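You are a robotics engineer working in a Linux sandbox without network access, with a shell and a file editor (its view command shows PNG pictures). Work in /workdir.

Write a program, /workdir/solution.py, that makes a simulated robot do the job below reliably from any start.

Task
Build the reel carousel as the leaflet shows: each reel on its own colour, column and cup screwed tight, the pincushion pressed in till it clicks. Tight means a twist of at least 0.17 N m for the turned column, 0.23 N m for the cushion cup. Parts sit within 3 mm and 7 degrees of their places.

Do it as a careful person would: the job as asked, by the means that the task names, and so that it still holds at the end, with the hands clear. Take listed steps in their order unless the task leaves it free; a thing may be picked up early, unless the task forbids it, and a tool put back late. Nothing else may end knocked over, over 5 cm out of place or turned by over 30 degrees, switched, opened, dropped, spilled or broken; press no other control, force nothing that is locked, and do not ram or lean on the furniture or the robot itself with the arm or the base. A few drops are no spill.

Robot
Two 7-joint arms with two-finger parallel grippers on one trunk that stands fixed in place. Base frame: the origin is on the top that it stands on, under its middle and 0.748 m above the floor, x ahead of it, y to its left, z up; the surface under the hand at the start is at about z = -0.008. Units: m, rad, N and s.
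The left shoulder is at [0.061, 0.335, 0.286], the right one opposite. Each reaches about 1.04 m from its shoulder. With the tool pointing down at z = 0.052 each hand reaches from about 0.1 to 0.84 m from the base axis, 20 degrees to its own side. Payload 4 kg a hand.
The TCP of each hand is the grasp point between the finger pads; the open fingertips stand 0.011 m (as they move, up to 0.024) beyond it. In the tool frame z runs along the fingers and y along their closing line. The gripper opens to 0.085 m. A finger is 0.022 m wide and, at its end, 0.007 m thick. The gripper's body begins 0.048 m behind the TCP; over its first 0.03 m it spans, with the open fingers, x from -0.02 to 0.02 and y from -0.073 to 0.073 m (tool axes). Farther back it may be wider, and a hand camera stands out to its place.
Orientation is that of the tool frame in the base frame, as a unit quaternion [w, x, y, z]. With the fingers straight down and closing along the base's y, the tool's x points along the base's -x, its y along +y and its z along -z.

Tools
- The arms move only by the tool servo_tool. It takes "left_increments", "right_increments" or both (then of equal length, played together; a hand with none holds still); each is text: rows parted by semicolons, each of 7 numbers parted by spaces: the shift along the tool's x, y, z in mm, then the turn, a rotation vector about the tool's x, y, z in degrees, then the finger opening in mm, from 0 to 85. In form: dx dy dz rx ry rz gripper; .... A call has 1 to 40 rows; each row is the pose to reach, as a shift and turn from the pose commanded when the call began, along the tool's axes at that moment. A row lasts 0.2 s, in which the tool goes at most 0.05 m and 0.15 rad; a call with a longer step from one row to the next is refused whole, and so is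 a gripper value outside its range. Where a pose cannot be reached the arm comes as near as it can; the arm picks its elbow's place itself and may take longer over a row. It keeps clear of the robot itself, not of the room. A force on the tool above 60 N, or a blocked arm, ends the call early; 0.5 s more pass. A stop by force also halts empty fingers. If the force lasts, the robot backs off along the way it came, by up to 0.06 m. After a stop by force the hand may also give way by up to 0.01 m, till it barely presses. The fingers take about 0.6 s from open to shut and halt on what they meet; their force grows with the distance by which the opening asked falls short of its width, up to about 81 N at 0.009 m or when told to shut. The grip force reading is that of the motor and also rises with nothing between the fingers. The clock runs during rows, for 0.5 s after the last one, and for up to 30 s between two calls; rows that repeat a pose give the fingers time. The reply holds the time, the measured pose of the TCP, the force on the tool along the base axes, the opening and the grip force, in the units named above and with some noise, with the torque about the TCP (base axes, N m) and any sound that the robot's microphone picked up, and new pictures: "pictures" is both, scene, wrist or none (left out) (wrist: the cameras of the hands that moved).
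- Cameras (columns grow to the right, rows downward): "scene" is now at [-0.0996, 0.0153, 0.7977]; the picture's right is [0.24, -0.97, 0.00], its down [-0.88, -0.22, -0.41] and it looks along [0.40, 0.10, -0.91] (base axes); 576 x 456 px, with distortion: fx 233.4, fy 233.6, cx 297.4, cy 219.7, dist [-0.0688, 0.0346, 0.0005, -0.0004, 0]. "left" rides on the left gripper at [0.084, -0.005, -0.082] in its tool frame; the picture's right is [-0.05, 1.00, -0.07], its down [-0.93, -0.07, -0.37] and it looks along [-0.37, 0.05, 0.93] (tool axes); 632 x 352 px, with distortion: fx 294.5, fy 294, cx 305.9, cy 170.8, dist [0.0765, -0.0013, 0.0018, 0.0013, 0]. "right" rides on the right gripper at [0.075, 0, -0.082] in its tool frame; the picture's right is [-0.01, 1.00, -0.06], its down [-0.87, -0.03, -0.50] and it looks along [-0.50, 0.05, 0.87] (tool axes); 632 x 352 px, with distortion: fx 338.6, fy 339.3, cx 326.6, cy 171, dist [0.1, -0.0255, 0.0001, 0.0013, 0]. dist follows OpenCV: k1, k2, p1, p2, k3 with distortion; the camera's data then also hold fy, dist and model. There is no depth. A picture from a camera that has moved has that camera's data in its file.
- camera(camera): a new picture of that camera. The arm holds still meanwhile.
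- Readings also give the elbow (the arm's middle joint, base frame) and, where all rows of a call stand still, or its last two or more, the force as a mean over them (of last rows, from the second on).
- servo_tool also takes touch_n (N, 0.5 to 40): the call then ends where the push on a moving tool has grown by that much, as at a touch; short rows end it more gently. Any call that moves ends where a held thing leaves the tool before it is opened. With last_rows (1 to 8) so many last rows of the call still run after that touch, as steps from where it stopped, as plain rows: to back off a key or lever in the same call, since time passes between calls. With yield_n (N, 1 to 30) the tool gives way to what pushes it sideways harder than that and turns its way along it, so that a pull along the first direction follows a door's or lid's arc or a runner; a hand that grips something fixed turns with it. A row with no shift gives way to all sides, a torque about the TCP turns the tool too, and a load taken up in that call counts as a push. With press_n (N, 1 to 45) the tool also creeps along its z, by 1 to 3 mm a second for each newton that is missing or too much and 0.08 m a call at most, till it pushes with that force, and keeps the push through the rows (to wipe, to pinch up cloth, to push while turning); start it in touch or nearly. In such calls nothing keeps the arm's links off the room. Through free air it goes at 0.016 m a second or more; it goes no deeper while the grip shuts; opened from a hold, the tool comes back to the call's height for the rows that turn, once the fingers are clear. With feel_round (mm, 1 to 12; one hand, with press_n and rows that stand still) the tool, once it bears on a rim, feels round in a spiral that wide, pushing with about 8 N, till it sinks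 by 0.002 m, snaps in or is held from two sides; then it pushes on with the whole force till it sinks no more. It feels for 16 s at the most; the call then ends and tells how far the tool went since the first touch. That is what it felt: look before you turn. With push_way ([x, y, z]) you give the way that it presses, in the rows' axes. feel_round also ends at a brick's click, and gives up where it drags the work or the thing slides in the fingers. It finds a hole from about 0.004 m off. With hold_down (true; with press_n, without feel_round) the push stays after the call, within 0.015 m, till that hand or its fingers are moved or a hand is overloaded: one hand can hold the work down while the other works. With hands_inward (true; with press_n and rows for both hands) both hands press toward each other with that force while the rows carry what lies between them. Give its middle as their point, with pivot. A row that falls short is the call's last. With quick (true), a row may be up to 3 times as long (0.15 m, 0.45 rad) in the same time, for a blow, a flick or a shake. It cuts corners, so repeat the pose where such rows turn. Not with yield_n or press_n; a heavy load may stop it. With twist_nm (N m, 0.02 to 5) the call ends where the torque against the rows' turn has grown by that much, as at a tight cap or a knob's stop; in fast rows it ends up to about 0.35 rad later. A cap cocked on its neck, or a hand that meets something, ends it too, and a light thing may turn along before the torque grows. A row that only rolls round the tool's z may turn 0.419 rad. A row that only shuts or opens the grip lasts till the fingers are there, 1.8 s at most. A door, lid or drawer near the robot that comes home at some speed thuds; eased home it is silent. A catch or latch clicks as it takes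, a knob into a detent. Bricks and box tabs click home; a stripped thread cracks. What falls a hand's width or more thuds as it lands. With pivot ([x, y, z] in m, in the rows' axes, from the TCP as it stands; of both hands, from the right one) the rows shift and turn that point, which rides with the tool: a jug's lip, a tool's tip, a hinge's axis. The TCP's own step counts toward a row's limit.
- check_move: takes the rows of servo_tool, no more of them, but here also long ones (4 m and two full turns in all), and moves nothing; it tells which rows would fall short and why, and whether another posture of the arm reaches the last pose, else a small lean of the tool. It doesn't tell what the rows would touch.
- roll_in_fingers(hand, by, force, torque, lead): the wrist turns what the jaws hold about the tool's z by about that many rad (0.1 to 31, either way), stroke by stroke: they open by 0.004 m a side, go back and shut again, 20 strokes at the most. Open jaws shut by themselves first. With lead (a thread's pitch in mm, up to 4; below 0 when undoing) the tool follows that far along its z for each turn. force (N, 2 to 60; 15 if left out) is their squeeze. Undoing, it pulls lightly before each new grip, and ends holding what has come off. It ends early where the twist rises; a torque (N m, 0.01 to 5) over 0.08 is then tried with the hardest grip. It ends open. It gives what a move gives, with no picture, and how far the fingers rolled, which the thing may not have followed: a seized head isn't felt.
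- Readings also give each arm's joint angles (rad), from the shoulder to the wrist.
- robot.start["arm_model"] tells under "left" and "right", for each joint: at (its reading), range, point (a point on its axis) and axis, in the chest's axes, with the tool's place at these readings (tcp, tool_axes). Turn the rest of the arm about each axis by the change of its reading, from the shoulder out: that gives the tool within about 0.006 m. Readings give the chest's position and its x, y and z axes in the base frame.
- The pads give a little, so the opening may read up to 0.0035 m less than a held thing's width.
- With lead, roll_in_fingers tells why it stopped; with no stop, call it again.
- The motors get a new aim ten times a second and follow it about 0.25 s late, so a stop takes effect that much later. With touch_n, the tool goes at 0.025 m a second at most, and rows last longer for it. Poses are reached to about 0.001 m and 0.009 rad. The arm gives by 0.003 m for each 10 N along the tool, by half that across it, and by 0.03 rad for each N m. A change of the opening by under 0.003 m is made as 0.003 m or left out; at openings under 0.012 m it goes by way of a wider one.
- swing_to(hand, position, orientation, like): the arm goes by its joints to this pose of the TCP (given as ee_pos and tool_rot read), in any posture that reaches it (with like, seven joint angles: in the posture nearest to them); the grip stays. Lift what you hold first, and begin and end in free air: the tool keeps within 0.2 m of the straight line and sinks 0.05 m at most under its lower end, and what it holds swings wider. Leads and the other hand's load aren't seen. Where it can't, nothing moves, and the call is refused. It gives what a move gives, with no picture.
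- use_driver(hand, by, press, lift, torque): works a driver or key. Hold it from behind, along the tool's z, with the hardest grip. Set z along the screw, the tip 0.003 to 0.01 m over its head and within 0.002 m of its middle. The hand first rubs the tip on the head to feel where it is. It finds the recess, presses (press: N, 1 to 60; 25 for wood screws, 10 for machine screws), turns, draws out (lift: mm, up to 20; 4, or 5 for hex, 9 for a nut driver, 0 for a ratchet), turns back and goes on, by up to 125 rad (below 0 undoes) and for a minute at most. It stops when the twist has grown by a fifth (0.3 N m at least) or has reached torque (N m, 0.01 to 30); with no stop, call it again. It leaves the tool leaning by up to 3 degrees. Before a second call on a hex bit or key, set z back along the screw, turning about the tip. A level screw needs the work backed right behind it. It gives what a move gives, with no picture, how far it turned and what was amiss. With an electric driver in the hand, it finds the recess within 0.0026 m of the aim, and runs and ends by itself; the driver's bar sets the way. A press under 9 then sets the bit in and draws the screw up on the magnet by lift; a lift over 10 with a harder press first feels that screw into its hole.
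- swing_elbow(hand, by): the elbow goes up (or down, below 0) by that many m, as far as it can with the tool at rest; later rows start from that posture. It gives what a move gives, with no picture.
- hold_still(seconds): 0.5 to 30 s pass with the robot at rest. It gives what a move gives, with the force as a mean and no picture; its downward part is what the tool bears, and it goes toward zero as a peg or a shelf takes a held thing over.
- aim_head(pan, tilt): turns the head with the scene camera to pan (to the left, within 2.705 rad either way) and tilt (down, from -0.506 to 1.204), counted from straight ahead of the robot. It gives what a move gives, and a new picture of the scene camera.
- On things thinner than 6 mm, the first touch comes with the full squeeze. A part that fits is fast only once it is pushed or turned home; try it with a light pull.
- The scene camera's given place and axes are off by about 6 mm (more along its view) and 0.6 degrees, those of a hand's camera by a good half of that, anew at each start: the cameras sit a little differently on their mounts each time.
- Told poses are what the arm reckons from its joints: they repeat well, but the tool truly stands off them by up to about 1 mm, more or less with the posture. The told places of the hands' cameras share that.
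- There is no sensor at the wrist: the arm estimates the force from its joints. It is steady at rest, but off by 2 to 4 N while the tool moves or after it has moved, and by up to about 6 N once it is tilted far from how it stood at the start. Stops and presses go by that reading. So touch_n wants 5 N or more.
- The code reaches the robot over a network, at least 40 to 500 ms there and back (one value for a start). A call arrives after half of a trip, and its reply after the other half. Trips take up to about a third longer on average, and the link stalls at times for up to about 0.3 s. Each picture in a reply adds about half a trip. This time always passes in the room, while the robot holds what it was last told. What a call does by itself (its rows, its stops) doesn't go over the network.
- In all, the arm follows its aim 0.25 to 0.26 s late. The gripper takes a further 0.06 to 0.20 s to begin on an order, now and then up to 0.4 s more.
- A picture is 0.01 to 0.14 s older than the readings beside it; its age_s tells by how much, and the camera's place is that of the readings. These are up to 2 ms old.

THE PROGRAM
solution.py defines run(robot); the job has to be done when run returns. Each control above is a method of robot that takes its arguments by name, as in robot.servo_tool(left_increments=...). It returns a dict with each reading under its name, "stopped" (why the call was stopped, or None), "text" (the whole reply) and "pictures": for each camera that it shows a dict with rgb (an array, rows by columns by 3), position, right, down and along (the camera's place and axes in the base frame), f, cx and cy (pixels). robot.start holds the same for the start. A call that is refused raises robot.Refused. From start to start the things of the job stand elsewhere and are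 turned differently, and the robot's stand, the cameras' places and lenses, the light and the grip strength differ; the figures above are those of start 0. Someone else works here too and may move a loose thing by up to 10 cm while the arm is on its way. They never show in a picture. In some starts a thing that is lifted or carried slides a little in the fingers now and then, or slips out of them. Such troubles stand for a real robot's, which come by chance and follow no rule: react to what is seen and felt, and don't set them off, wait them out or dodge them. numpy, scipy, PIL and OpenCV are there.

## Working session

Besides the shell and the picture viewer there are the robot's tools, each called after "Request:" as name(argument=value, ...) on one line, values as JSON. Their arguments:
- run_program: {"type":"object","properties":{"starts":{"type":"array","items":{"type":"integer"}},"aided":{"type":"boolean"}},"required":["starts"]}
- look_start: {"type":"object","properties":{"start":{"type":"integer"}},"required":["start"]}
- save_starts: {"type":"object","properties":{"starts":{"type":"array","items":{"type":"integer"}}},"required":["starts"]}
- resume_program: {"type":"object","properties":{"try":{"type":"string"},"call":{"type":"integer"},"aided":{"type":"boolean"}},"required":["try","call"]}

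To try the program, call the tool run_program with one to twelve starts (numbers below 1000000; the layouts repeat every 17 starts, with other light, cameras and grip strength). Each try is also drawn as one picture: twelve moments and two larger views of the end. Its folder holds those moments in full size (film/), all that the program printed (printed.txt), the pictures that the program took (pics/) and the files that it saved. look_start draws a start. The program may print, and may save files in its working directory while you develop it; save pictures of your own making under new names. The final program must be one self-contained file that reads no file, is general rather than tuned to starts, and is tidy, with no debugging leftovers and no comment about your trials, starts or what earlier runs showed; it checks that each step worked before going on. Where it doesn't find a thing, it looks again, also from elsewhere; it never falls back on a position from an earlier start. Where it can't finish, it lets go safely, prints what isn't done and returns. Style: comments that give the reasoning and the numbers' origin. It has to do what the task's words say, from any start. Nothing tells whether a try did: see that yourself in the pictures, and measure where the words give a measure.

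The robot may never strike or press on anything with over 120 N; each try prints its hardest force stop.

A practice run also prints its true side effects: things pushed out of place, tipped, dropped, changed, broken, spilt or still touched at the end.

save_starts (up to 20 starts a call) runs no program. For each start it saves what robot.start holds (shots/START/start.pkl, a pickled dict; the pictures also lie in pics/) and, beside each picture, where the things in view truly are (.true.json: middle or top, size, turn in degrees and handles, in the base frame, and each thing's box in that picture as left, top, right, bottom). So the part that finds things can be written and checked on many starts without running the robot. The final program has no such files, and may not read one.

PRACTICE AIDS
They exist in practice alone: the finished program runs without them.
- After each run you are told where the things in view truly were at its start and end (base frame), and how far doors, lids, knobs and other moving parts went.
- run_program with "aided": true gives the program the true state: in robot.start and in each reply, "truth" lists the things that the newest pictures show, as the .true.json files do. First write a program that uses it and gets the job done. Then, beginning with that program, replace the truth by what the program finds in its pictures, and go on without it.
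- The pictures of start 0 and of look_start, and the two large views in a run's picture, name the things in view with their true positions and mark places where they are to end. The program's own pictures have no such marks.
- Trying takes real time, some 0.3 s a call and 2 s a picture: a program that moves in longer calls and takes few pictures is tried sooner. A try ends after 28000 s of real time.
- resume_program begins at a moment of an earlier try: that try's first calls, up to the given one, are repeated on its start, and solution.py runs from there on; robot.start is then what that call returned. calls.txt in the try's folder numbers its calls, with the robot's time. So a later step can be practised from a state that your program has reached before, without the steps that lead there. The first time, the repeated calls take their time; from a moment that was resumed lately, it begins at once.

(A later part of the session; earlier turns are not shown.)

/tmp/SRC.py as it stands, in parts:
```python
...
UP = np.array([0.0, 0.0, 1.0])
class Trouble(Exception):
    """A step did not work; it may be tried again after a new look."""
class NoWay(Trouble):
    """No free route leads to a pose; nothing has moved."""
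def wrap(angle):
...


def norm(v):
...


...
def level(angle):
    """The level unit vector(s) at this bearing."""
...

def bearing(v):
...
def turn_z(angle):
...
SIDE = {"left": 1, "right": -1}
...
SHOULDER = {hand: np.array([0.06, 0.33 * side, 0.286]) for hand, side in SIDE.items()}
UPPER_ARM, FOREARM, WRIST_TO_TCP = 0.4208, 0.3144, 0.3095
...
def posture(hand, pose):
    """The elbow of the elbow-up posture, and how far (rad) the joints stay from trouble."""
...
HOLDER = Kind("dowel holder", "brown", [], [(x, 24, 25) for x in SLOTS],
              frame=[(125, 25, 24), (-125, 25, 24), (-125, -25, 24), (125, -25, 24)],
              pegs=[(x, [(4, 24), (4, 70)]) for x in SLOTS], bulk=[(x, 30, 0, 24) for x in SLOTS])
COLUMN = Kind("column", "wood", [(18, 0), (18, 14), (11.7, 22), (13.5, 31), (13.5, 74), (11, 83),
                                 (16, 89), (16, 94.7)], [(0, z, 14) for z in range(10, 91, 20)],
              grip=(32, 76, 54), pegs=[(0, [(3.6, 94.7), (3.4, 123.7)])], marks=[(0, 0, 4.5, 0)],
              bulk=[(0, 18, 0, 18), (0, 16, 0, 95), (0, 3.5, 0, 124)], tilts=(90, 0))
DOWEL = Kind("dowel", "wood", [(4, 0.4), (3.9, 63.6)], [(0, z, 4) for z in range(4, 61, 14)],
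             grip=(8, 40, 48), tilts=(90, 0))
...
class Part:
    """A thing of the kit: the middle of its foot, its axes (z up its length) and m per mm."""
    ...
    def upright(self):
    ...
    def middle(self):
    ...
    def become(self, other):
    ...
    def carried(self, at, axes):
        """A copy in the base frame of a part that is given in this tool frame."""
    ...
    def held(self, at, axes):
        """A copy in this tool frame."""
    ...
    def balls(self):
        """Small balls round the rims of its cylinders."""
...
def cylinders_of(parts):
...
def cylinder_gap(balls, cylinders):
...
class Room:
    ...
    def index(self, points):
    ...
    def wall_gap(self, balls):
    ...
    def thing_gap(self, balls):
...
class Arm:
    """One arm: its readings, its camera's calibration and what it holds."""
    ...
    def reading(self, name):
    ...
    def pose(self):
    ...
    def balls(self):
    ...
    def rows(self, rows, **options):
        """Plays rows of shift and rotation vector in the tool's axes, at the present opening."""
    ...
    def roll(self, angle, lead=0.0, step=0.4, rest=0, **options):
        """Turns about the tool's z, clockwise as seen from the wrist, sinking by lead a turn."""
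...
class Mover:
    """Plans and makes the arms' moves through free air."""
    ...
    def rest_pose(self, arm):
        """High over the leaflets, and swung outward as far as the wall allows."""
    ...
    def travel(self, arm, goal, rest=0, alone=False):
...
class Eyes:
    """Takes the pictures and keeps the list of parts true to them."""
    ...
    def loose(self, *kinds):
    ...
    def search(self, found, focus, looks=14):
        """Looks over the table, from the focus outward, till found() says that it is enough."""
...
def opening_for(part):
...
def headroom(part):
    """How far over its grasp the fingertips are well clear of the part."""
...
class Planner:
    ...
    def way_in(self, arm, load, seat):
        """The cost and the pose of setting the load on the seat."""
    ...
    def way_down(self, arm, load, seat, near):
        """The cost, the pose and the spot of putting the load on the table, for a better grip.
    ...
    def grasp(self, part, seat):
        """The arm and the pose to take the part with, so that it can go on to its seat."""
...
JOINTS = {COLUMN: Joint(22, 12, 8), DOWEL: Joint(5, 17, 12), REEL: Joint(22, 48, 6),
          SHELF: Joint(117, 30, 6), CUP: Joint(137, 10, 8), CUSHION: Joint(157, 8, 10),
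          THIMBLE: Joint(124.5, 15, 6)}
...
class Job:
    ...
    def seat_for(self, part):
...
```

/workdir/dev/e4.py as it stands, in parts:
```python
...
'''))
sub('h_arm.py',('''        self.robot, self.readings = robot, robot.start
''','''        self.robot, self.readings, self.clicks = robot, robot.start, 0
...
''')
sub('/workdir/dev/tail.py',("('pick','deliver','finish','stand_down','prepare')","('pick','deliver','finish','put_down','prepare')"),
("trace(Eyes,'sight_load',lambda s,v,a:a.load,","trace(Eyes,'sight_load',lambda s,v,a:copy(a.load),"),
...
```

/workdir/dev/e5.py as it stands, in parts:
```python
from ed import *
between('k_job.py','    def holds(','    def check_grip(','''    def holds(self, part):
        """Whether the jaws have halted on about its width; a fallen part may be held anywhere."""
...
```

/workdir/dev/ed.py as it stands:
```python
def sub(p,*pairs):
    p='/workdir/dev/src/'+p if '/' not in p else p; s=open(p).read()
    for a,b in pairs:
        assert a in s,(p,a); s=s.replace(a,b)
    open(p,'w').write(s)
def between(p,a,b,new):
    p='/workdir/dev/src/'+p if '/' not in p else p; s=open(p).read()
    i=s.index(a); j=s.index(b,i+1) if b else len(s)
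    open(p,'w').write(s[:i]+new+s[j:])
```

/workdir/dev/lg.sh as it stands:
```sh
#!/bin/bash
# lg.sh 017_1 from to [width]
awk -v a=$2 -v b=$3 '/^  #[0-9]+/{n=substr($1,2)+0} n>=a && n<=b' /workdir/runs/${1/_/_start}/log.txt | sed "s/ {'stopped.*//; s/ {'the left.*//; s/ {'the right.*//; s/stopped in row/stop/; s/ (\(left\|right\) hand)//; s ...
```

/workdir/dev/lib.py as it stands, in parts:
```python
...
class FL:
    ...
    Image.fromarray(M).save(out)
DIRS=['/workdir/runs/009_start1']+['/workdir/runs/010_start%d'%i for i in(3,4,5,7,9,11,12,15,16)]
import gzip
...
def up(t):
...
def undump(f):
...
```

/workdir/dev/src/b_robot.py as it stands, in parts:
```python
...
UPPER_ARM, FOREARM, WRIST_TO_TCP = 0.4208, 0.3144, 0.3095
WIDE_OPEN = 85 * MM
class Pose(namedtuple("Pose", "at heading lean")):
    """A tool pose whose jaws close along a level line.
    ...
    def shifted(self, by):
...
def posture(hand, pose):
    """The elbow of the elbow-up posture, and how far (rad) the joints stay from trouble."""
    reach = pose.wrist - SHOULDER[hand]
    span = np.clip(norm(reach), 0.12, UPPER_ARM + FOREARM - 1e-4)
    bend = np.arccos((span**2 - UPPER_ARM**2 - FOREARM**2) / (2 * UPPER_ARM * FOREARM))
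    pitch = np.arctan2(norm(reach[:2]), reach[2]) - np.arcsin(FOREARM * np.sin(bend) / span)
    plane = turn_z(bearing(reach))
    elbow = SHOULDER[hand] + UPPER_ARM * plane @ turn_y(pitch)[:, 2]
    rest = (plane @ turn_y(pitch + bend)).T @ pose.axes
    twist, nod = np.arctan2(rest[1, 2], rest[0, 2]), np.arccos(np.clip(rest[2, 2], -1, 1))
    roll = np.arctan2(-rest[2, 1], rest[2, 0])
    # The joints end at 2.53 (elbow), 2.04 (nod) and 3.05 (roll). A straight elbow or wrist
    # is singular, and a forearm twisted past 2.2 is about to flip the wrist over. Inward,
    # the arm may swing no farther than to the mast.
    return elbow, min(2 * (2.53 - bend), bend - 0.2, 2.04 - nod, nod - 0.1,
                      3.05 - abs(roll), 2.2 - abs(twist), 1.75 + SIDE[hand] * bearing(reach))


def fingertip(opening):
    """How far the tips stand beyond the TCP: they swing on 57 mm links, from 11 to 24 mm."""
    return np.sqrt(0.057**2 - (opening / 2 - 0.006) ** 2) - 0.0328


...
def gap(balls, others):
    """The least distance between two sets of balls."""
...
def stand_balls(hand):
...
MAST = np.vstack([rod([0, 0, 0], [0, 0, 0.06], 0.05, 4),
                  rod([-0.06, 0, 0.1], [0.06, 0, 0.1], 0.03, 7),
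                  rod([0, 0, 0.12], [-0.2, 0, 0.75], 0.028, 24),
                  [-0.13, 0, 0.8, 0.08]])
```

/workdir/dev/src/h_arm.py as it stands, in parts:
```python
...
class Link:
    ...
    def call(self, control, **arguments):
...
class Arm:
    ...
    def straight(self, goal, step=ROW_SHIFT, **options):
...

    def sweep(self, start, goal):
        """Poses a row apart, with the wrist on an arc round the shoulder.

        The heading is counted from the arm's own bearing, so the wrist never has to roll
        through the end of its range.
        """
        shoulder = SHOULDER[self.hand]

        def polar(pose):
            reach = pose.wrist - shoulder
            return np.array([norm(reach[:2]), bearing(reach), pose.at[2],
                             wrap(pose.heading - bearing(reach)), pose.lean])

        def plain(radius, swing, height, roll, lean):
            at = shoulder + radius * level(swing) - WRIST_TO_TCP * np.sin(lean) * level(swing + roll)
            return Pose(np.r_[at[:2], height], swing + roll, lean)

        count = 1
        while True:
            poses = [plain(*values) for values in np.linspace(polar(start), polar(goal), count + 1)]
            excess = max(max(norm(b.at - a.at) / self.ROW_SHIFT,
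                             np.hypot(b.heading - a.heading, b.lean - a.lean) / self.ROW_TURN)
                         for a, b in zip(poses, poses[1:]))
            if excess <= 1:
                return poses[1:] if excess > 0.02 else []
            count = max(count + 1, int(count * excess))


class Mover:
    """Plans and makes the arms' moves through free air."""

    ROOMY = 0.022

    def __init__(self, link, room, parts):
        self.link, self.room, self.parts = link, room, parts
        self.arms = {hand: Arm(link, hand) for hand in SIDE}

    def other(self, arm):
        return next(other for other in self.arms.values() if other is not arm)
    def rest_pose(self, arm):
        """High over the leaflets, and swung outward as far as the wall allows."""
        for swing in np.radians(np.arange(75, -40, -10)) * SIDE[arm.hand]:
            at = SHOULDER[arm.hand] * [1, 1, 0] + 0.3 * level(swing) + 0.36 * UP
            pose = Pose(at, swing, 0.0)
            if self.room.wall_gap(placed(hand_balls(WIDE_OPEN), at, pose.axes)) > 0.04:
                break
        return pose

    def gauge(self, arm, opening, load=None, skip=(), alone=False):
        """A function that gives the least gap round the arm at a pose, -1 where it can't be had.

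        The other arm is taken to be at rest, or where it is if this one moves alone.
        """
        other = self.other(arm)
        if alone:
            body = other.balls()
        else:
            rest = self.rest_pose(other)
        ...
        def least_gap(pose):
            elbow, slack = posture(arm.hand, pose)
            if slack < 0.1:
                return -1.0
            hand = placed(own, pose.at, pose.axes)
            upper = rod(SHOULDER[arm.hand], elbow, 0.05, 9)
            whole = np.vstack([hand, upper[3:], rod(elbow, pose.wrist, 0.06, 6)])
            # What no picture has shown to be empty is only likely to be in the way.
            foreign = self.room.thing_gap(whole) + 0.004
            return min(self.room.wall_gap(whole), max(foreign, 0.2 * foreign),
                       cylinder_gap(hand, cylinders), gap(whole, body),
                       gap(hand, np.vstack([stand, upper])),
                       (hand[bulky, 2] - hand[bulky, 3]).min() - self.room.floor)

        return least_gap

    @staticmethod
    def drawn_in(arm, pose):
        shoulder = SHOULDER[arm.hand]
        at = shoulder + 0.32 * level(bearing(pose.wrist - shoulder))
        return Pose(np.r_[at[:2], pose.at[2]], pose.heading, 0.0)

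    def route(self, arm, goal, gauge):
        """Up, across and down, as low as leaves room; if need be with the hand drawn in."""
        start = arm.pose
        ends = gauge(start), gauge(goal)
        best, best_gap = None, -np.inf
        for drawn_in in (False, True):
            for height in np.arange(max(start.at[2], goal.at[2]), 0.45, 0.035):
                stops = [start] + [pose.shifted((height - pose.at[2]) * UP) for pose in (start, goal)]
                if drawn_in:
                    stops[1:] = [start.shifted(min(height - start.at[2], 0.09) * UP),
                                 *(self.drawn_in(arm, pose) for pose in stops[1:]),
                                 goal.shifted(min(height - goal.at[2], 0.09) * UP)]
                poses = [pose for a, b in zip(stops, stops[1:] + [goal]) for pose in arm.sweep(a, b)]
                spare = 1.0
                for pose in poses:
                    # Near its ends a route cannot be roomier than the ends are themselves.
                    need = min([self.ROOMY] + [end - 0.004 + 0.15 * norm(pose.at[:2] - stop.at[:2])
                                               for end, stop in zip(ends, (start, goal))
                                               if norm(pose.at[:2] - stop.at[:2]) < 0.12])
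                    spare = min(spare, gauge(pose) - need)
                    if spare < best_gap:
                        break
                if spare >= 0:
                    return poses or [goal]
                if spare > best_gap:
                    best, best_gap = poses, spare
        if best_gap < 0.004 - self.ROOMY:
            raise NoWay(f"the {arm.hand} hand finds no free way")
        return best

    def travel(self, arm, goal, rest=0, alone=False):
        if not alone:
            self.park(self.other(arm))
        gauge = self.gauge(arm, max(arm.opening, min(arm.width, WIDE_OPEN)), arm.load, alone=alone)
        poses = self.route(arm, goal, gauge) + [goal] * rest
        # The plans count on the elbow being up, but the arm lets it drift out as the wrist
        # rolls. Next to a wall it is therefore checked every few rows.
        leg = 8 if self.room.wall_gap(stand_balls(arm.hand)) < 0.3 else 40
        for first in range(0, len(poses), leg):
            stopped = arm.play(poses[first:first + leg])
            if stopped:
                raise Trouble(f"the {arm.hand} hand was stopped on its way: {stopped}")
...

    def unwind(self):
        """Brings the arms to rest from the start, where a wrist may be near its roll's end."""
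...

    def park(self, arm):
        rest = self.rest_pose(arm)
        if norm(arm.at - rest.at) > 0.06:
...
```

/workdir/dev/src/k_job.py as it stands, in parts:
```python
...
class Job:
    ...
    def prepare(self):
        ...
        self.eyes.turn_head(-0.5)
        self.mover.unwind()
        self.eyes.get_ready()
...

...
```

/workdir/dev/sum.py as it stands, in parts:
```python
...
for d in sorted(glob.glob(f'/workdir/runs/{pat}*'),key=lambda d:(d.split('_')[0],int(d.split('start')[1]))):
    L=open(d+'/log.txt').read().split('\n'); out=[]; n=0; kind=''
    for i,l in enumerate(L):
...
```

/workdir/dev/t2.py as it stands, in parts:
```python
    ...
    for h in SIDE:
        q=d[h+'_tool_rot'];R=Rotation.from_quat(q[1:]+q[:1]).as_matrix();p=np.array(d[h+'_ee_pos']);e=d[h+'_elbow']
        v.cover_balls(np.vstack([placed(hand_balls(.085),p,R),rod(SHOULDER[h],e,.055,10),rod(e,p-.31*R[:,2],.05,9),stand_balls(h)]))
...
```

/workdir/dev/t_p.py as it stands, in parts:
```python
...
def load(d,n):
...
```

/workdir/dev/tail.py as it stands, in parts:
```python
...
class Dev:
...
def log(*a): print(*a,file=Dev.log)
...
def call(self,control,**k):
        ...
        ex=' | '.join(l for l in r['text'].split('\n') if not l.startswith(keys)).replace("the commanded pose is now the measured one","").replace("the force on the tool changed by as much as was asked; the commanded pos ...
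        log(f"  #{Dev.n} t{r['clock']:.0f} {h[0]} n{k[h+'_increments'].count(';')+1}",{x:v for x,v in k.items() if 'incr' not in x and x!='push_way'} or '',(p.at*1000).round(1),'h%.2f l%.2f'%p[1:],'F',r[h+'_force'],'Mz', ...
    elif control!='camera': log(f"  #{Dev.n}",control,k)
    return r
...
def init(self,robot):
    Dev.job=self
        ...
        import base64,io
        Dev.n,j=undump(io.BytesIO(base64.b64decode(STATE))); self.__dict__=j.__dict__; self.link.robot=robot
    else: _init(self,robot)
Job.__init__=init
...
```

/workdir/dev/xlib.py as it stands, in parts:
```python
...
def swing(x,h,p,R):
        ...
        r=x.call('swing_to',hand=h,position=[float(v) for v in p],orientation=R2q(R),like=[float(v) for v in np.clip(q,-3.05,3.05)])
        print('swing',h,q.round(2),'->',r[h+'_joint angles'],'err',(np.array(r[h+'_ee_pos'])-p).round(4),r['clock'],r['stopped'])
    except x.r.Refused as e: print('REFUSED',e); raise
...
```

View /workdir/dev/a.png

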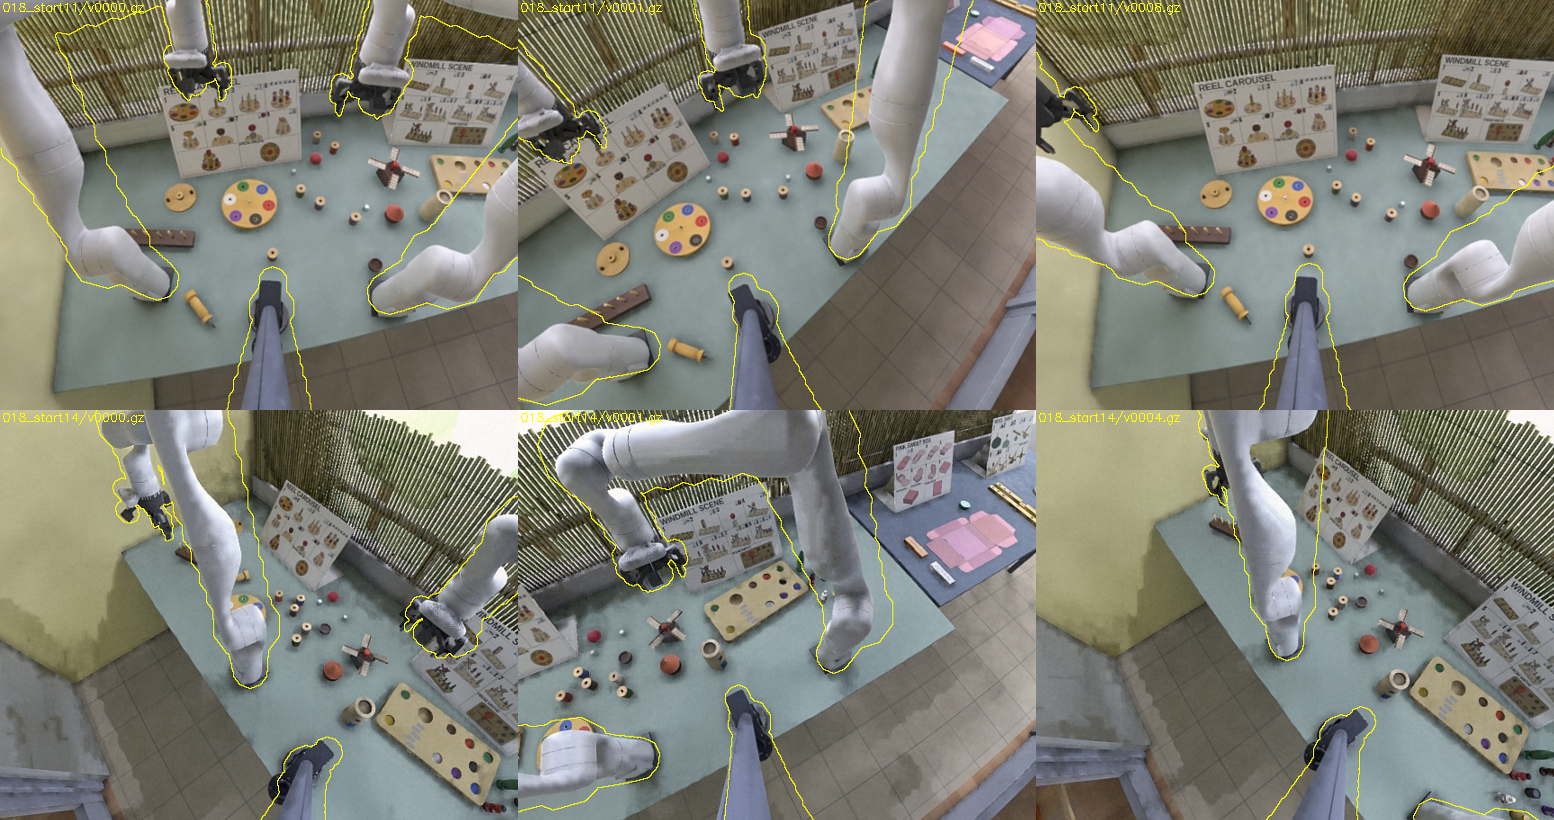

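```bash
cd /workdir/dev && cat > t_j.py <<'E'
from lib import *
def canon(hand,pose):
    reach = pose.wrist - SHOULDER[hand]
    span = np.clip(norm(reach), 0.12, UPPER_ARM + FOREARM - 1e-4)
    bend = np.arccos((span**2 - UPPER_ARM**2 - FOREARM**2) / (2 * UPPER_ARM * FOREARM))
    pitch = np.arctan2(norm(reach[:2]), reach[2]) - np.arcsin(FOREARM * np.sin(bend) / span)
    return np.array([-SIDE[hand]*bearing(reach),pitch,wrap(pose.heading-bearing(reach)),pose.lean])
d,lo,hi=sys.argv[1],int(sys.argv[2]),int(sys.argv[3])
for f in sorted(glob.glob('/workdir/runs/'+d.replace('_','_start')+'/[vse]0*.gz'),key=lambda f:f[-7:]):
    n=int(f[-7:-3])
    if not lo<=n<=hi: continue
    st=pickle.load(gzip.open(f))['state'] if f[-8]=='v' else undump(f).link.readings
    c=sys.argv[4]; a=Arm.__new__(Arm); a.link=FL(st); a.hand=c
    print(n,np.array(st[c+'_joint angles']),canon(c,a.pose),'e%.2f'%norm(posture(c,a.pose)[0]-a.reading('elbow')))
E
python3 t_j.py 018_16 300 343 left | uniq -f1; ./lg.sh 018_16 323 342 150; python3 t_j.py 018_16 0 70 left | uniq -f1
```

```text
305 [ 0.07 -0.17  1.21  1.75  0.16  1.46 -0.2 ] [-1.31 -0.02  0.    0.  ] e0.07
327 [ 1.22 -0.54  2.82  2.29  0.24  0.85 -0.18] [-1.6   0.52 -0.03  0.5 ] e0.05
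331 [ 1.08 -0.58  2.61  2.3   0.35  0.88 -0.34] [-1.6   0.52 -0.03  0.5 ] e0.09
334 [ 2.93 -0.47  2.41  1.88  0.33  1.43 -0.11] [ 0.37  0.39 -0.2   0.49] e0.09
340 [ 2.82 -0.52  2.21  1.88  0.39  1.47 -0.21] [ 0.37  0.38 -0.21  0.49] e0.12
342 [ 3.06 -1.03  1.65  1.42  0.96  1.64 -0.8 ] [0.59 0.57 0.07 0.09] e0.26
343 [ 3.06 -1.    1.68  1.42  0.94  1.62 -0.7 ] [ 0.59  0.57 -0.02  0.08] e0.25
  #323 picture right
  base [-0.1  0.1  0. ] dyaw-0.000 yaw16.9 share0.35 m0.92  err[0.3 0.2 0.9] tilt0 carousel
  seated reel felt [ 0.7  0.8 -2.2] ('seen', [0.8, 0.8, 0.7], 'yaw0.002', 'share0.96 m0.71')  err[-0.5 -0.7  1.1] tilt0 blue (array([ 0.05,  0.32, -0.
== pick #323 t726 shelf
  grasp shelf[ 51. 489.   4.] left h1.57 l0.50 cpu0.1
  #324 t735 r n34  [ 135.3 -618.6  362.7] h-1.31 l-0.01 F [1.9, -0.5, -0.2] w46.8/47 g0 e0.03 
  #325 t738 l n13  [ 50.7 495.9  83.2] h1.57 l0.50 F [1.7, 0.4, 0.8] w42.0/42 g0 e0.18 
  #326 swing_elbow {'hand': 'left', 'by': 0.0507495590000705}
  #327 picture left
  confirm [0.8 0.7 0. ] m0.86  err[-0.3  0.1  0.4] tilt0 thimble
  #328 t742 l n1  [ 51.7 496.3  67.3] h1.57 l0.50 F [2.3, 1.2, -0.4] w42.0/42 g0 e0.06 
  #329 t745 l n8 {'touch_n': 8} [ 51.2 496.5  29.2] h1.57 l0.50 F [1.3, 1.4, -0.8] w42.0/42 g0 e0.09 
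  #330 t747 l n1  [ 51.2 496.5  29.3] h1.57 l0.50 F [1.3, 1.4, -0.8] w30.0/0 g44 e0.09 
  #331 t748 l n5  [ 52.2 497.   83.4] h1.57 l0.50 F [2.3, 0.4, -1.8] w30.0/0 g44 e0.09 
== deliver #331 t748
  #332 t754 l n22  [313.6 263.8 205.4] h-0.57 l0.49 F [0.7, 1.5, -0.9] w30.0/0 g44 e0.18 
  #333 swing_elbow {'hand': 'left', 'by': 0.05300515740110534}
  #334 picture left
  load d [ 0.2  0.  -0.1] foot [12.2  0.  35.3] tilt0.000 share0.68 m0.80 m0 0.79  err[-0.2 -0.3  1. ] tilt0 thimble cpu0.0
  base [-0.6  0.2  0. ] dyaw-0.004 yaw16.7 share0.20 m0.92  err[-0.4  0.4  0.9] tilt0 carousel
  #335 t758 l n2  [313.5 263.9 197.6] h-0.58 l0.50 F [1.7, 0.5, 1.9] w30.0/0 g44 e0.10 
  #336 t759 l n1  [314.1 264.4 192.1] h-0.58 l0.50 F [2.0, 0.4, -0.1] w30.0/0 g44 e0.11 
  #337 t764 l n20 {'touch_n': 5} [313.6 263.8 156. ] h-0.58 l0.49 F [2.4, 1.1, 1.0] w30.0/0 g44 e0.14 stop 20: TOUCH
  #338 t766 l n6 {'press_n': 6} [313.7 263.8 155.9] h-0.58 l0.50 F [2.0, 1.5, 6.8] w30.0/0 g44 e0.14 
  #339 t768 l n1  [313.8 263.8 155.9] h-0.58 l0.50 F [2.5, 1.1, 0.6] w42.0/42 g0 e0.14 
  #340 t770 l n5  [313.3 263.9 210.1] h-0.58 l0.49 F [2.2, 2.1, 0.2] w42.0/42 g0 e0.12 
== finish #340 t770 shelf[308. 267. 131.]
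  #341 picture left
  base [0. 0. 0.] dyaw0.000 yaw16.7 share0.07 m0.86  err[-0.4  0.4  0.9] tilt0 carousel
  seated shelf felt [-0.2 -0.5 -0.1] ('seen', [0.1, -0.4, 0.3], 'yaw-0.002', 'share0.93 m0.79')  err[0.6 0.4 1.1] tilt0 thimble 
== pick #341 t770 cup
  grasp cup[495.   0.   7.] left h5.76 l-0.00 cpu0.4
  #342 t774 l n13  [465.7  54.  210.2] h-0.53 l0.09 F [0.7, 2.4, 0.8] w58.0/57 g0 e0.26 left hand out of reach, approached as far as the arm can: row 
!! TROUBLE #342 in pick: left hand out of reach, approached as far as the arm can: row 7 (row 7: joint 1 at its end (1 is at the shoulder); short by 0
Trying again: left hand out of reach, approached as far as the arm can: row 7 (row 7: joint 1 at its end (1 is at the shoulder); short by 0.021 m and 
== pick #342 t774 cup
  grasp cup[495.   0.   7.] left h3.67 l-0.00 cpu0.4
0 [-0.16  0.21  0.51  1.56 -0.1   1.41 -2.46] [-0.56  0.2   2.58 -0.  ] e0.03Traceback (most recent call last):
  File "/workdir/dev/t_j.py", line 12, in <module>
    st=pickle.load(gzip.open(f))['state'] if f[-8]=='v' else undump(f).link.readings
                                                             ~~~~~~^^^
  File "/workdir/dev/lib.py", line 62, in undump
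    n,j=U(gzip.open(f,'rb')).load(); j.room.cells=Room().cells; j.room.rebuild(); return j
                                                                ~~~~~~~~~~~~~~^^
  File "/tmp/SRC.py", line 924, in rebuild
    taken = ndimage.binary_opening(self.top & ~self.free[0] & self.unexplained, np.ones((4, 4)))
                                   ~~~~~~~~~^~~~~~~~~~~~~~~
TypeError: unsupported operand type(s) for &: 'NoneType' and 'bool'
```

```bash
cd /workdir/dev && cp -r src src_018 && cat > e1.py <<'E'
from ed import *
sub('b_robot.py',('''    # The joints end at 2.53 (elbow), 2.04 (nod) and 3.05 (roll). A straight elbow or wrist
    # is singular, and a forearm twisted past 2.2 is about to flip the wrist over. Inward,
    # the arm may swing no farther than to the mast.
    return elbow, min(2 * (2.53 - bend), bend - 0.2, 2.04 - nod, nod - 0.1,
                      3.05 - abs(roll), 2.2 - abs(twist), 1.75 + SIDE[hand] * bearing(reach))''',
'''    # The joints end at 2.53 (elbow), 2.04 (nod) and 3.05 (swing, roll). A straight elbow or
    # wrist and an upright upper arm are singular: the arm may come out of them wound up. So
    # may a forearm twisted past 2.2. Inward, the arm can swing no farther than to the mast.
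    return elbow, min(2 * (2.53 - bend), bend - 0.2, 2.04 - nod, nod - 0.1, 2 * pitch - 0.1,
                      3.05 - abs(roll), 2.2 - abs(twist), 2.3 - abs(SIDE[hand] * bearing(reach) - 0.1))'''))
between('h_arm.py','    def sweep(self','class Mover','''    def polar(self, pose):
        """The wrist's distance and bearing from the shoulder, the height, the roll and the lean.

        The roll is the heading counted from the arm's own bearing, so between two such poses
        the wrist never has to go through the end of its range.
        """
        reach = pose.wrist - SHOULDER[self.hand]
        return np.array([norm(reach[:2]), bearing(reach), pose.at[2],
                         wrap(pose.heading - bearing(reach)), pose.lean])

    def sweep(self, start, goal):
        """Poses a row apart between two polar ones, with the wrist on an arc round the shoulder."""
        def plain(radius, swing, height, roll, lean):
            at = radius * level(swing) - WRIST_TO_TCP * np.sin(lean) * level(swing + roll)
            return Pose(np.r_[(SHOULDER[self.hand] + at)[:2], height], swing + roll, lean)

        count = 1
        while True:
            poses = [plain(*values) for values in np.linspace(start, goal, count + 1)]
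            excess = max(max(norm(b.at - a.at) / self.ROW_SHIFT,
                             np.hypot(b.heading - a.heading, b.lean - a.lean) / self.ROW_TURN)
                         for a, b in zip(poses, poses[1:]))
            if excess <= 1:
                return poses[1:] if excess > 0.02 else []
            count = max(count + 1, int(count * excess))


''')
sub('h_arm.py',('0.3 * level(swing) + 0.36 * UP','0.38 * level(swing) + 0.46 * UP'),
('"""High over the leaflets, and swung','"""High over the other arm\'s work, and swung'),
('''at a pose, -1 where it can't be had.''','''at a pose; far below 0 out of reach.'''),
('                return -1.0\n','                return slack - 0.2\n'),
('''        self.arms = {hand: Arm(link, hand) for hand in SIDE}
''','''        self.arms = {hand: Arm(link, hand) for hand in SIDE}
        self.dice = np.random.default_rng(0)
'''))
between('h_arm.py','    @staticmethod\n    def drawn_in','    def travel','''    def route(self, arm, goal, gauge):
        """Up, across and down; if no height leaves room, the two corners are moved by trial."""
        ends = np.array([arm.polar(arm.pose), arm.polar(goal)])
        tight = [(gauge(pose), pose.at) for pose in (arm.pose, goal)]

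        def spare(pose):
            # Near its ends a route cannot be roomier than the ends are themselves.
            return gauge(pose) - min([self.ROOMY] + [least - 0.004 + 0.15 * norm((pose.at - at)[:2])
                                                     for least, at in tight if norm((pose.at - at)[:2]) < 0.12])

        # 0.16 m takes the fingers over any loose part, also one that has been moved unseen.
        usual = min(ends[:, 2].max(), 0.16)
        heights = np.r_[np.arange(usual, 0.48, 0.035), np.arange(usual, ends[:, 2].min() - 0.035, -0.035)[1:]]
        best, best_corners, most = None, ends, -np.inf
        for trial in range(400):
            if trial < len(heights):
                corners = ends.copy()
                corners[:, 2] = np.maximum(ends[:, 2], heights[trial])
            else:
                corners = self.dice.normal(best_corners, self.dice.random((2, 1)) * [0.1, 0.25, 0.1, 0.7, 0.3])
            stops, least = [ends[0], *corners, ends[1]], np.inf
            poses = [pose for a, b in zip(stops, stops[1:]) for pose in arm.sweep(a, b)]
            for k in self.dice.permutation(len(poses)):
                least = min(least, spare(poses[k]))
                if least < most:
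                    break
            if least >= 0:
                return poses or [goal]
            if least > most:
                best, best_corners, most = poses, corners, least
        if most < 0.004 - self.ROOMY:
            raise NoWay(f"the {arm.hand} hand finds no free way")
        return best

''')
E
python3 e1.py; cat t_p.py; ls /workdir/runs/01[678]_start*/s00[3-9]*.gz | awk -F/ '{print $4"/"$5}' | awk -F/ '!s[$1]++' | tr '\n' ' '
```

```text
from lib import *
Part.doubtful=False; Eyes.arm=None
def load(d,n):
    j=undump('/workdir/runs/%s/s%04d.gz'%(d.replace('_','_start'),n)); return j
j=undump('/workdir/runs/017_start1/e0367.gz')
def plan(j,p):
    t=time.time(); seat=j.seat_for(p)
    try: arm,pose=j.planner.grasp(p,seat)
    except Trouble as e: print(p.kind.name,round(np.degrees(p.tilt)),e); return
    l=p.held(pose.at,pose.axes); j.parts.remove(p); c,q=j.planner.way_in(arm,l,seat); w=j.planner.way_down(arm,l,seat,pose.at) if c>12 else None; j.parts.append(p)
    print(p.kind.name,round(np.degrees(p.tilt)),arm.hand,'h%.2f l%.2f'%pose[1:],'in %.1f'%c,q and 'l%.2f'%q.lean,w and ('down %.1f l%.2f tilt%.0f'%(w[0],w[1].lean,np.degrees(w[2].tilt))),'%.1fs'%(time.time()-t))
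p=j.eyes.loose(CUP)[0]; plan(j,p); j.parts.remove(p)
for k in (CUP,CUSHION,THIMBLE):
    for t in k.tilts:
        q=resting(k,p.size,t,1.0).moved(np.r_[0.33,-0.1,j.room.floor]); q.doubtful=t>0; j.parts.append(q); plan(j,q); j.parts.remove(q)
j=load('017_1',182)
for pos in ([0.33,-0.1,0],[*j.eyes.base.point(45,10,0)[:2],0.021],[*j.eyes.base.point(0,55,0)[:2],0.021]):
  for k in (DOWEL,REEL):
    for yaw in (0,1.6):
        q=resting(k,p.size,np.pi/2,j.eyes.base.yaw+yaw).moved(np.array(pos)+j.room.floor*UP); j.parts.append(q); plan(j,q); j.parts.remove(q)
j=load('017_1',39); plan(j,j.eyes.loose(COLUMN)[0])
for p in j.eyes.loose(DOWEL,SHELF): plan(j,p)
v=lv('/workdir/runs/017_start1/v0343.gz'); S=[p for p in v.parts if p.kind is SHELF][0]; print(np.degrees(settle(v,S,0.003).yaw))
016_start9/s0069.gz 017_start0/s0058.gz 017_start1/s0039.gz 017_start2/s0053.gz 017_start3/s0081.gz 017_start4/s0049.gz 017_start5/s0076.gz 017_start6/s0058.gz 017_start7/s0043.gz 018_start10/s0037.gz 018_start11/s0063.gz 018_start12/s0076.gz 018_start13/s0061.gz 018_start14/s0030.gz 018_start15/s0065.gz 018_start16/s0051.gz 018_start8/s0047.gz 
```

```bash
cd /workdir/dev && python3 - <<'E'
from ed import *
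sub('b_robot.py',('''3.05 - abs(roll), 2.2 - abs(twist), 2.3 - abs(SIDE[hand] * bearing(reach) - 0.1))''','''3.05 - max(abs(roll), outward), 2.2 - abs(twist), 2.2 + outward)'''),
('''    roll = np.arctan2(-rest[2, 1], rest[2, 0])
''','''    roll, outward = np.arctan2(-rest[2, 1], rest[2, 0]), SIDE[hand] * bearing(reach)
'''))
E
cat > t_k.py <<'E'
# kinematic dry run: t_k.py layouts seed(0=no perturbation)
from lib import *
import re
Part.doubtful=False; Eyes.arm=None
def state(L):
    d=sorted(glob.glob('/workdir/runs/0[12]?_start%d'%L))
    for d in d[::-1]:
        m=os.path.exists(d+'/log.txt') and re.search(r'== pick #(\d+) \S+ column',open(d+'/log.txt').read())
        if m: return undump(d+'/s%04d.gz'%int(m[1]))
import os
def setpose(j,arm,p):
    R=j.link.readings; h=arm.hand
    R[h+'_ee_pos']=p.at; R[h+'_tool_rot']=np.roll(Rotation.from_matrix(p.axes).as_quat(),1); R[h+'_elbow']=posture(h,p)[0]; R[h+'_width']=arm.opening
def dry(L,seed,v=False):
    j=state(L)
    if not j: return
    j.mover.dice=np.random.default_rng(0); rng=np.random.default_rng(seed); notes=[]; rows=[0]
    def play(arm,poses,rest=0,**k): setpose(j,arm,poses[-1]); rows[0]+=len(poses)
    Arm.play=play
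    def route(s,arm,goal,g,f=Mover.route0):
        t=time.time(); r=f(s,arm,goal,g); t=time.time()-t
        if t>1: notes.append('slow%.0fs/%.0fmm'%(t,1000*min(map(g,r))))
        return r
    Mover.route=route
    for a in j.mover.arms.values(): setpose(j,a,j.mover.rest_pose(a))
    for kind in JOINTS:
        moved=False
        for part in j.eyes.loose(kind):
            if seed and not (kind is DOWEL and moved):
                grp=j.eyes.loose(HOLDER,DOWEL) if kind is DOWEL else [part]; moved=True
                for _ in range(50):
                    d=level(rng.random()*7)*0.1*rng.random()**.5; T=turn_z(rng.normal()*(0.2 if kind is DOWEL else 2)); c=grp[0].middle
                    new=[p.carried(c+d-T@c,T) for p in grp]; B=new[0].balls()
                    if min(cylinder_gap(B,cylinders_of(p for p in j.parts if p not in grp)),j.room.thing_gap(B),j.room.wall_gap(B),gap(B,np.vstack([MAST,*map(stand_balls,SIDE)])))>0.02 and j.room.top[j.room.index(B)].all():
                        for p,q in zip(grp,new): p.become(q)
                        break
            try:
                for k in range(4):
                    seat=j.seat_for(part); where='%s%s y%.0f'%(kind.name,part.middle[:2].round(2),np.degrees(bearing(part.axis)))
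                    arm,pose=j.planner.grasp(part,seat); arm.opening=opening_for(part)
                    g=j.mover.gauge(arm,arm.opening,skip=[part])(pose)
                    if g<0.004: notes.append('tight%.0f %s'%(g*1000,where))
                    j.mover.travel(arm,pose.shifted(headroom(part)*UP)); arm.load=part.held(pose.at,pose.axes); j.parts.remove(part)
                    cost,p2=j.planner.way_in(arm,arm.load,seat)
                    if v: print(where,arm.hand,'h%.2f l%.2f'%pose[1:],'%.1f'%cost,p2 and 'l%.2f'%p2.lean)
                    if cost>12:
                        _,p2,spot=j.planner.way_down(arm,arm.load,seat,arm.at); j.mover.travel(arm,p2.shifted(0.03*UP))
                        part=arm.load.carried(p2.at,p2.axes); arm.load=None; j.parts.append(part)
                        if kind is not COLUMN or k: notes.append('down '+kind.name)
                    else:
                        j.mover.travel(arm,p2.shifted((JOINTS[kind].way*seat.size+0.016)*UP)); arm.load=None; setpose(j,arm,p2.shifted(headroom(seat)*UP)); break
                else: raise Trouble('loop')
            except Trouble as e:
                notes.append('FAIL '+where+': '+str(e)); arm=None
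                for a in j.mover.arms.values(): a.load=None; setpose(j,a,j.mover.rest_pose(a))
                if part in j.parts: j.parts.remove(part)
            j.parts.append(seat)
    print(L,seed,'rows',rows[0],*notes,sep=' | ',flush=True)
Mover.route0=Mover.route
if __name__=='__main__':
  for seed in eval(sys.argv[2]):
    for L in eval(sys.argv[1]): dry(L,seed,len(sys.argv)>3)
E
export OMP_NUM_THREADS=1 OPENBLAS_NUM_THREADS=1; time (python3 t_k.py "range(9)" [0] > /tmp/k1 2>&1 & python3 t_k.py "range(9,17)" [0] > /tmp/k2 2>&1; wait); cat /tmp/k1 /tmp/k2 | cut -c1-400
```

```text
0 | 0 | rows | 632 | tight-0 dowel[0.19 0.44] y0
1 | 0 | rows | 743 | down column | down column | down column | FAIL column[0.3 0.7] y-107: loop | down cup | down cup | down cup | down cup | FAIL cup[0.3  0.12] y40: loop
2 | 0 | rows | 748 | tight-1 dowel[0.2  0.46] y0
3 | 0 | rows | 778 | tight-1 dowel[0.1 0.2] y0
4 | 0 | rows | 573 | down cup
5 | 0 | rows | 728 | down column | down cup
6 | 0 | rows | 671
7 | 0 | rows | 726 | tight-1 dowel[0.1 0.7] y0
8 | 0 | rows | 807 | down column | down column | down column | FAIL column[ 0.17 -0.03] y92: loop | down cup
9 | 0 | rows | 775
10 | 0 | rows | 693 | down column | down column | down column | FAIL column[0.4  0.57] y34: loop | tight-1 dowel[0.19 0.48] y0
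11 | 0 | rows | 798 | down column | down column | down column | FAIL column[0.15 0.15] y90: loop | tight-1 dowel[0.2  0.45] y0 | down cup | down cup | down cup | down cup | FAIL cup[ 0.15 -0.25] y101: loop
12 | 0 | rows | 491 | down column | down column | down column | FAIL column[0.47 0.5 ] y-118: loop
13 | 0 | rows | 644 | down column | down column | down column | FAIL column[0.28 0.25] y176: loop | tight-2 thimble[0.63 0.23] y0
15 | 0 | rows | 639 | down column | down column | down column | FAIL column[0.5  0.38] y80: loop | down cup
16 | 0 | rows | 727 | down column | down column | down column | FAIL column[ 0.35 -0.12] y-125: loop
real	1m24.593s
user	2m25.653s
sys	0m0.164s
```

```bash
cd /workdir/dev && export OMP_NUM_THREADS=1 OPENBLAS_NUM_THREADS=1; python3 t_k.py "[1,8]" [0] v | grep -a "column\|cup" | cut -c1-150
```

```text
column[0.3  0.74] y-85 left h1.65 l-0.60 inf None
column[0.3 0.7] y133 left h5.24 l-0.00 inf l0.00
column[0.3 0.7] y-19 left h1.05 l-0.00 inf l-0.00
column[0.3 0.7] y-107 left h1.05 l-0.00 inf l0.00
cup[0.24 0.06] y0 left h6.02 l0.20 inf None
cup[0.3  0.12] y23 left h5.50 l0.20 inf None
cup[0.3  0.12] y37 left h5.50 l0.20 inf None
cup[0.3  0.12] y40 left h5.50 l0.20 inf None
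1 | 0 | rows | 743 | down column | down column | down column | FAIL column[0.3 0.7] y-107: loop | down cup | down cup | down cup | down cup | FAIL cup
column[0.43 0.3 ] y56 left h0.99 l0.75 inf None
column[0.35 0.03] y17 left h3.67 l-0.00 inf None
column[0.32 0.  ] y-38 left h5.50 l-0.00 inf None
column[ 0.17 -0.03] y92 left h4.97 l-0.00 inf None
cup[ 0.24 -0.23] y0 left h1.31 l0.20 inf None
cup[ 0.17 -0.03] y164 right h4.97 l-0.00 0.2 l0.00
8 | 0 | rows | 807 | down column | down column | down column | FAIL column[ 0.17 -0.03] y92: loop | down cup
```

```bash
cd /workdir/dev && python3 - <<'E'
from ed import *
between('b_robot.py','    # The joints end at 2.53','def fingertip','''    # The joints end at 2.53 (elbow), 2.04 (nod) and 3.05 (swing, roll). A straight elbow or
    # wrist is singular, and a forearm twisted past 2.2 is about to flip the wrist over.
    # Inward, the arm can swing no farther than to the mast.
    return elbow, min(2 * (2.53 - bend), bend - 0.2, 2.04 - nod, nod - 0.1,
                      3.05 - max(abs(roll), outward), 2.2 - abs(twist), 2.2 + outward)


''')
between('h_arm.py','    def travel','    def park','''    def follow(self, arm, goal, rest, alone):
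        gauge = self.gauge(arm, max(arm.opening, min(arm.width, WIDE_OPEN)), arm.load, alone=alone)
        poses = self.route(arm, goal, gauge) + [goal] * rest
        # The plans count on the elbow being up, but the arm lets it drift out as the wrist
        # rolls. Next to a wall it is therefore checked every few rows.
        leg = 8 if self.room.wall_gap(stand_balls(arm.hand)) < 0.3 else 40
        for first in range(0, len(poses), leg):
            stopped = arm.play(poses[first:first + leg])
            if stopped:
                raise Trouble(f"the {arm.hand} hand was stopped on its way: {stopped}")
            off = posture(arm.hand, arm.pose)[0] - arm.reading("elbow")
            if norm(off) > (0.05 if self.room.wall_gap(arm.balls()) < 0.06 else 0.16):
                self.link.call("swing_elbow", hand=arm.hand, by=max(float(off[2]), 0.01))

    def unwind_shoulder(self, arm, alone):
        """Joints 1 and 3 can wind up against each other when the upper arm passes upright.

        With the upper arm upright again, they are turned back while the hand all but stands.
        """
        side, shoulder, swing = SIDE[arm.hand], SHOULDER[arm.hand], arm.polar(arm.pose)[1]
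        leaning_out = (posture(arm.hand, arm.pose)[0] - shoulder) @ level(swing) > 0.03
        if leaning_out and abs(arm.reading("joint angles")[0] + side * swing) > np.pi / 2:
            swing = side * np.clip(side * swing, -1, side * self.rest_pose(arm).heading)
            self.follow(arm, Pose(shoulder * [1, 1, 0] + 0.33 * level(swing) + 0.36 * UP, swing, 0.0), 0, alone)
            self.link.call("swing_to", hand=arm.hand, position=arm.at.tolist(),
                           orientation=arm.reading("tool_rot").tolist(),
                           like=[-side * swing, 0.05, 0, *arm.reading("joint angles")[3:].tolist()])

    def travel(self, arm, goal, rest=0, alone=False):
        if not alone:
            self.park(self.other(arm))
        self.unwind_shoulder(arm, alone)
        self.follow(arm, goal, rest, alone)

    def leave_start(self):
        """Brings the arms to rest from the start, where a wrist may be near its roll's end."""
        for arm in sorted(self.arms.values(), key=lambda arm: -arm.at[1] * SIDE[arm.hand]):
            roll, pose = arm.reading("joint angles")[6], arm.pose
            excess = SIDE[arm.hand] * (roll - np.clip(roll, -1.5, 1.5))
            if excess * arm.polar(pose)[3] > 0:
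                arm.straight(pose._replace(heading=pose.heading + excess))
            self.park(arm)

''')
sub('k_job.py',('self.mover.unwind()','self.mover.leave_start()'))
sub('/workdir/dev/tail.py',("'e%.2f'%norm(posture(h,p)[0]-a.reading('elbow')),","'e%.2f'%norm(posture(h,p)[0]-a.reading('elbow')),'q%.1f,%.1f,%.1f'%tuple(a.reading('joint angles')[[1,2,4]]),"),
("self.link.robot=robot\n","self.link.robot=robot; self.mover.dice=np.random.default_rng(0)\n"),
("""log(f"  #{Dev.n}",control,k)""","""log(f"  #{Dev.n}",control,k,r.get(k.get('hand','')+'_joint angles',''))"""))
E
export OMP_NUM_THREADS=1 OPENBLAS_NUM_THREADS=1; time (python3 t_k.py "range(9)" [0] > /tmp/k1 2>&1 & python3 t_k.py "range(9,17)" [0] > /tmp/k2 2>&1; wait); cat /tmp/k1 /tmp/k2 | cut -c1-400
```

```text
Traceback (most recent call last):
  File "/tmp/SRC.py", line 959, in call
    reply = getattr(self.robot, control)(**arguments)
            ~~~~~~~^^^^^^^^^^^^^^^^^^^^^
AttributeError: 'NoneType' object has no attribute 'swing_to'

During handling of the above exception, another exception occurred:

Traceback (most recent call last):
  File "/workdir/dev/t_k.py", line 62, in <module>
    for L in eval(sys.argv[1]): dry(L,seed,len(sys.argv)>3)
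                                ~~~^^^^^^^^^^^^^^^^^^^^^^^^
  File "/workdir/dev/t_k.py", line 43, in dry
    j.mover.travel(arm,pose.shifted(headroom(part)*UP)); arm.load=part.held(pose.at,pose.axes); j.parts.remove(part)
    ~~~~~~~~~~~~~~^^^^^^^^^^^^^^^^^^^^^^^^^^^^^^^^^^^^^
  File "/tmp/SRC.py", line 1201, in travel
    self.unwind_shoulder(arm, alone)
    ~~~~~~~~~~~~~~~~~~~~^^^^^^^^^^^^
  File "/tmp/SRC.py", line 1194, in unwind_shoulder
    self.link.call("swing_to", hand=arm.hand, position=arm.at.tolist(),
    ~~~~~~~~~~~~~~^^^^^^^^^^^^^^^^^^^^^^^^^^^^^^^^^^^^^^^^^^^^^^^^^^^^^
  File "/tmp/SRC.py", line 960, in call
    except self.robot.Refused as refusal:
           ^^^^^^^^^^^^^^^^^^
AttributeError: 'NoneType' object has no attribute 'Refused'
Traceback (most recent call last):
  File "/tmp/SRC.py", line 959, in call
    reply = getattr(self.robot, control)(**arguments)
            ~~~~~~~^^^^^^^^^^^^^^^^^^^^^
AttributeError: 'NoneType' object has no attribute 'swing_to'

During handling of the above exception, another exception occurred:

Traceback (most recent call last):
  File "/workdir/dev/t_k.py", line 62, in <module>
    for L in eval(sys.argv[1]): dry(L,seed,len(sys.argv)>3)
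                                ~~~^^^^^^^^^^^^^^^^^^^^^^^^
  File "/workdir/dev/t_k.py", line 51, in dry
    j.mover.travel(arm,p2.shifted((JOINTS[kind].way*seat.size+0.016)*UP)); arm.load=None; setpose(j,arm,p2.shifted(headroom(seat)*UP)); break
    ~~~~~~~~~~~~~~^^^^^^^^^^^^^^^^^^^^^^^^^^^^^^^^^^^^^^^^^^^^^^^^^^^^^^^
  File "/tmp/SRC.py", line 1201, in travel
    self.unwind_shoulder(arm, alone)
    ~~~~~~~~~~~~~~~~~~~~^^^^^^^^^^^^
  File "/tmp/SRC.py", line 1194, in unwind_shoulder
    self.link.call("swing_to", hand=arm.hand, position=arm.at.tolist(),
    ~~~~~~~~~~~~~~^^^^^^^^^^^^^^^^^^^^^^^^^^^^^^^^^^^^^^^^^^^^^^^^^^^^^
  File "/tmp/SRC.py", line 960, in call
    except self.robot.Refused as refusal:
           ^^^^^^^^^^^^^^^^^^
AttributeError: 'NoneType' object has no attribute 'Refused'
real	0m4.629s
user	0m6.397s
sys	0m0.117s
```

```bash
cd /workdir/dev && sed -i 's/^Mover.route0=Mover.route/Mover.route0=Mover.route; Mover.unwind_shoulder=lambda *a:0/' t_k.py; export OMP_NUM_THREADS=1 OPENBLAS_NUM_THREADS=1; time (python3 t_k.py "range(8)" [0,1,2] > /tmp/k1 2>&1 & python3 t_k.py "range(8,17)" [0,1,2] > /tmp/k2 2>&1; wait); cat /tmp/k1 /tmp/k2 | sed 's/ | rows | [0-9]*//' | grep -a '[a-z]' | cut -c1-330
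```

```text
0 | 0 | tight-0 dowel[0.19 0.44] y0
2 | 0 | tight-1 dowel[0.2  0.46] y0
3 | 0 | tight-1 dowel[0.1 0.2] y0
4 | 0 | down cup
5 | 0 | down column
7 | 0 | tight-1 dowel[0.1 0.7] y0
1 | 1 | down cup
6 | 1 | down column
1 | 2 | down column | down column | down column | FAIL column[0.3  0.68] y-120: loop
2 | 2 | down column | down column | down column | FAIL column[0.47 0.52] y-150: loop | tight-1 dowel[0.2  0.46] y0
5 | 2 | down column
7 | 2 | down column | down column
8 | 0 | down column | down column | down column | FAIL column[0.45 0.22] y144: loop | down cup
10 | 0 | down column | down column | down column | FAIL column[0.4  0.57] y34: loop | tight-1 dowel[0.19 0.48] y0
11 | 0 | down column | down column | down column | FAIL column[0.15 0.15] y90: loop | tight-1 dowel[0.2  0.45] y0 | down cup | down cup | down cup | down cup | FAIL cup[ 0.15 -0.25] y101: loop
12 | 0 | down column | down column | down column | FAIL column[0.47 0.5 ] y-118: loop
13 | 0 | down column | down column | down column | FAIL column[0.28 0.25] y176: loop | tight-2 thimble[0.63 0.23] y0
15 | 0 | down column | down column | down column | FAIL column[0.5  0.38] y80: loop | down cup
16 | 0 | down column | down column | down column | FAIL column[0.5  0.55] y9: loop
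8 | 1 | down column | down column | down column | FAIL column[0.45 0.25] y139: loop
10 | 1 | tight-6 column[0.36 0.65] y-2 | down column | down column | down column | FAIL column[0.4  0.57] y-155: loop
11 | 1 | down column | down column | down column | FAIL column[ 0.22 -0.15] y-136: loop
12 | 1 | tight-3 column[0.5  0.36] y-59 | down column | down column | down column | FAIL column[0.45 0.38] y127: loop
13 | 1 | down column | down column | down column | FAIL column[0.28 0.25] y3: loop
15 | 1 | down column | down column | down column | FAIL column[0.22 0.17] y46: loop | down cup
16 | 1 | down column | down column | down column | FAIL column[0.5  0.55] y26: loop
8 | 2 | down column | down column | down column | FAIL column[0.45 0.2 ] y172: loop
10 | 2 | down column | down column | down column | FAIL column[0.4  0.57] y-135: loop | tight-1 dowel[0.19 0.48] y0
11 | 2 | down column | down column | down column | FAIL column[0.15 0.15] y90: loop
12 | 2 | down column | down column | down column | FAIL column[0.15 0.15] y-118: loop
13 | 2 | down column | down column | down column | FAIL column[0.28 0.25] y61: loop
15 | 2 | down column | down column | down column | FAIL column[0.52 0.4 ] y-0: loop | down cup
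16 | 2 | down column | down column | down column | FAIL column[0.5  0.55] y-129: loop
real	3m40.415s
user	7m13.605s
sys	0m0.168s
```

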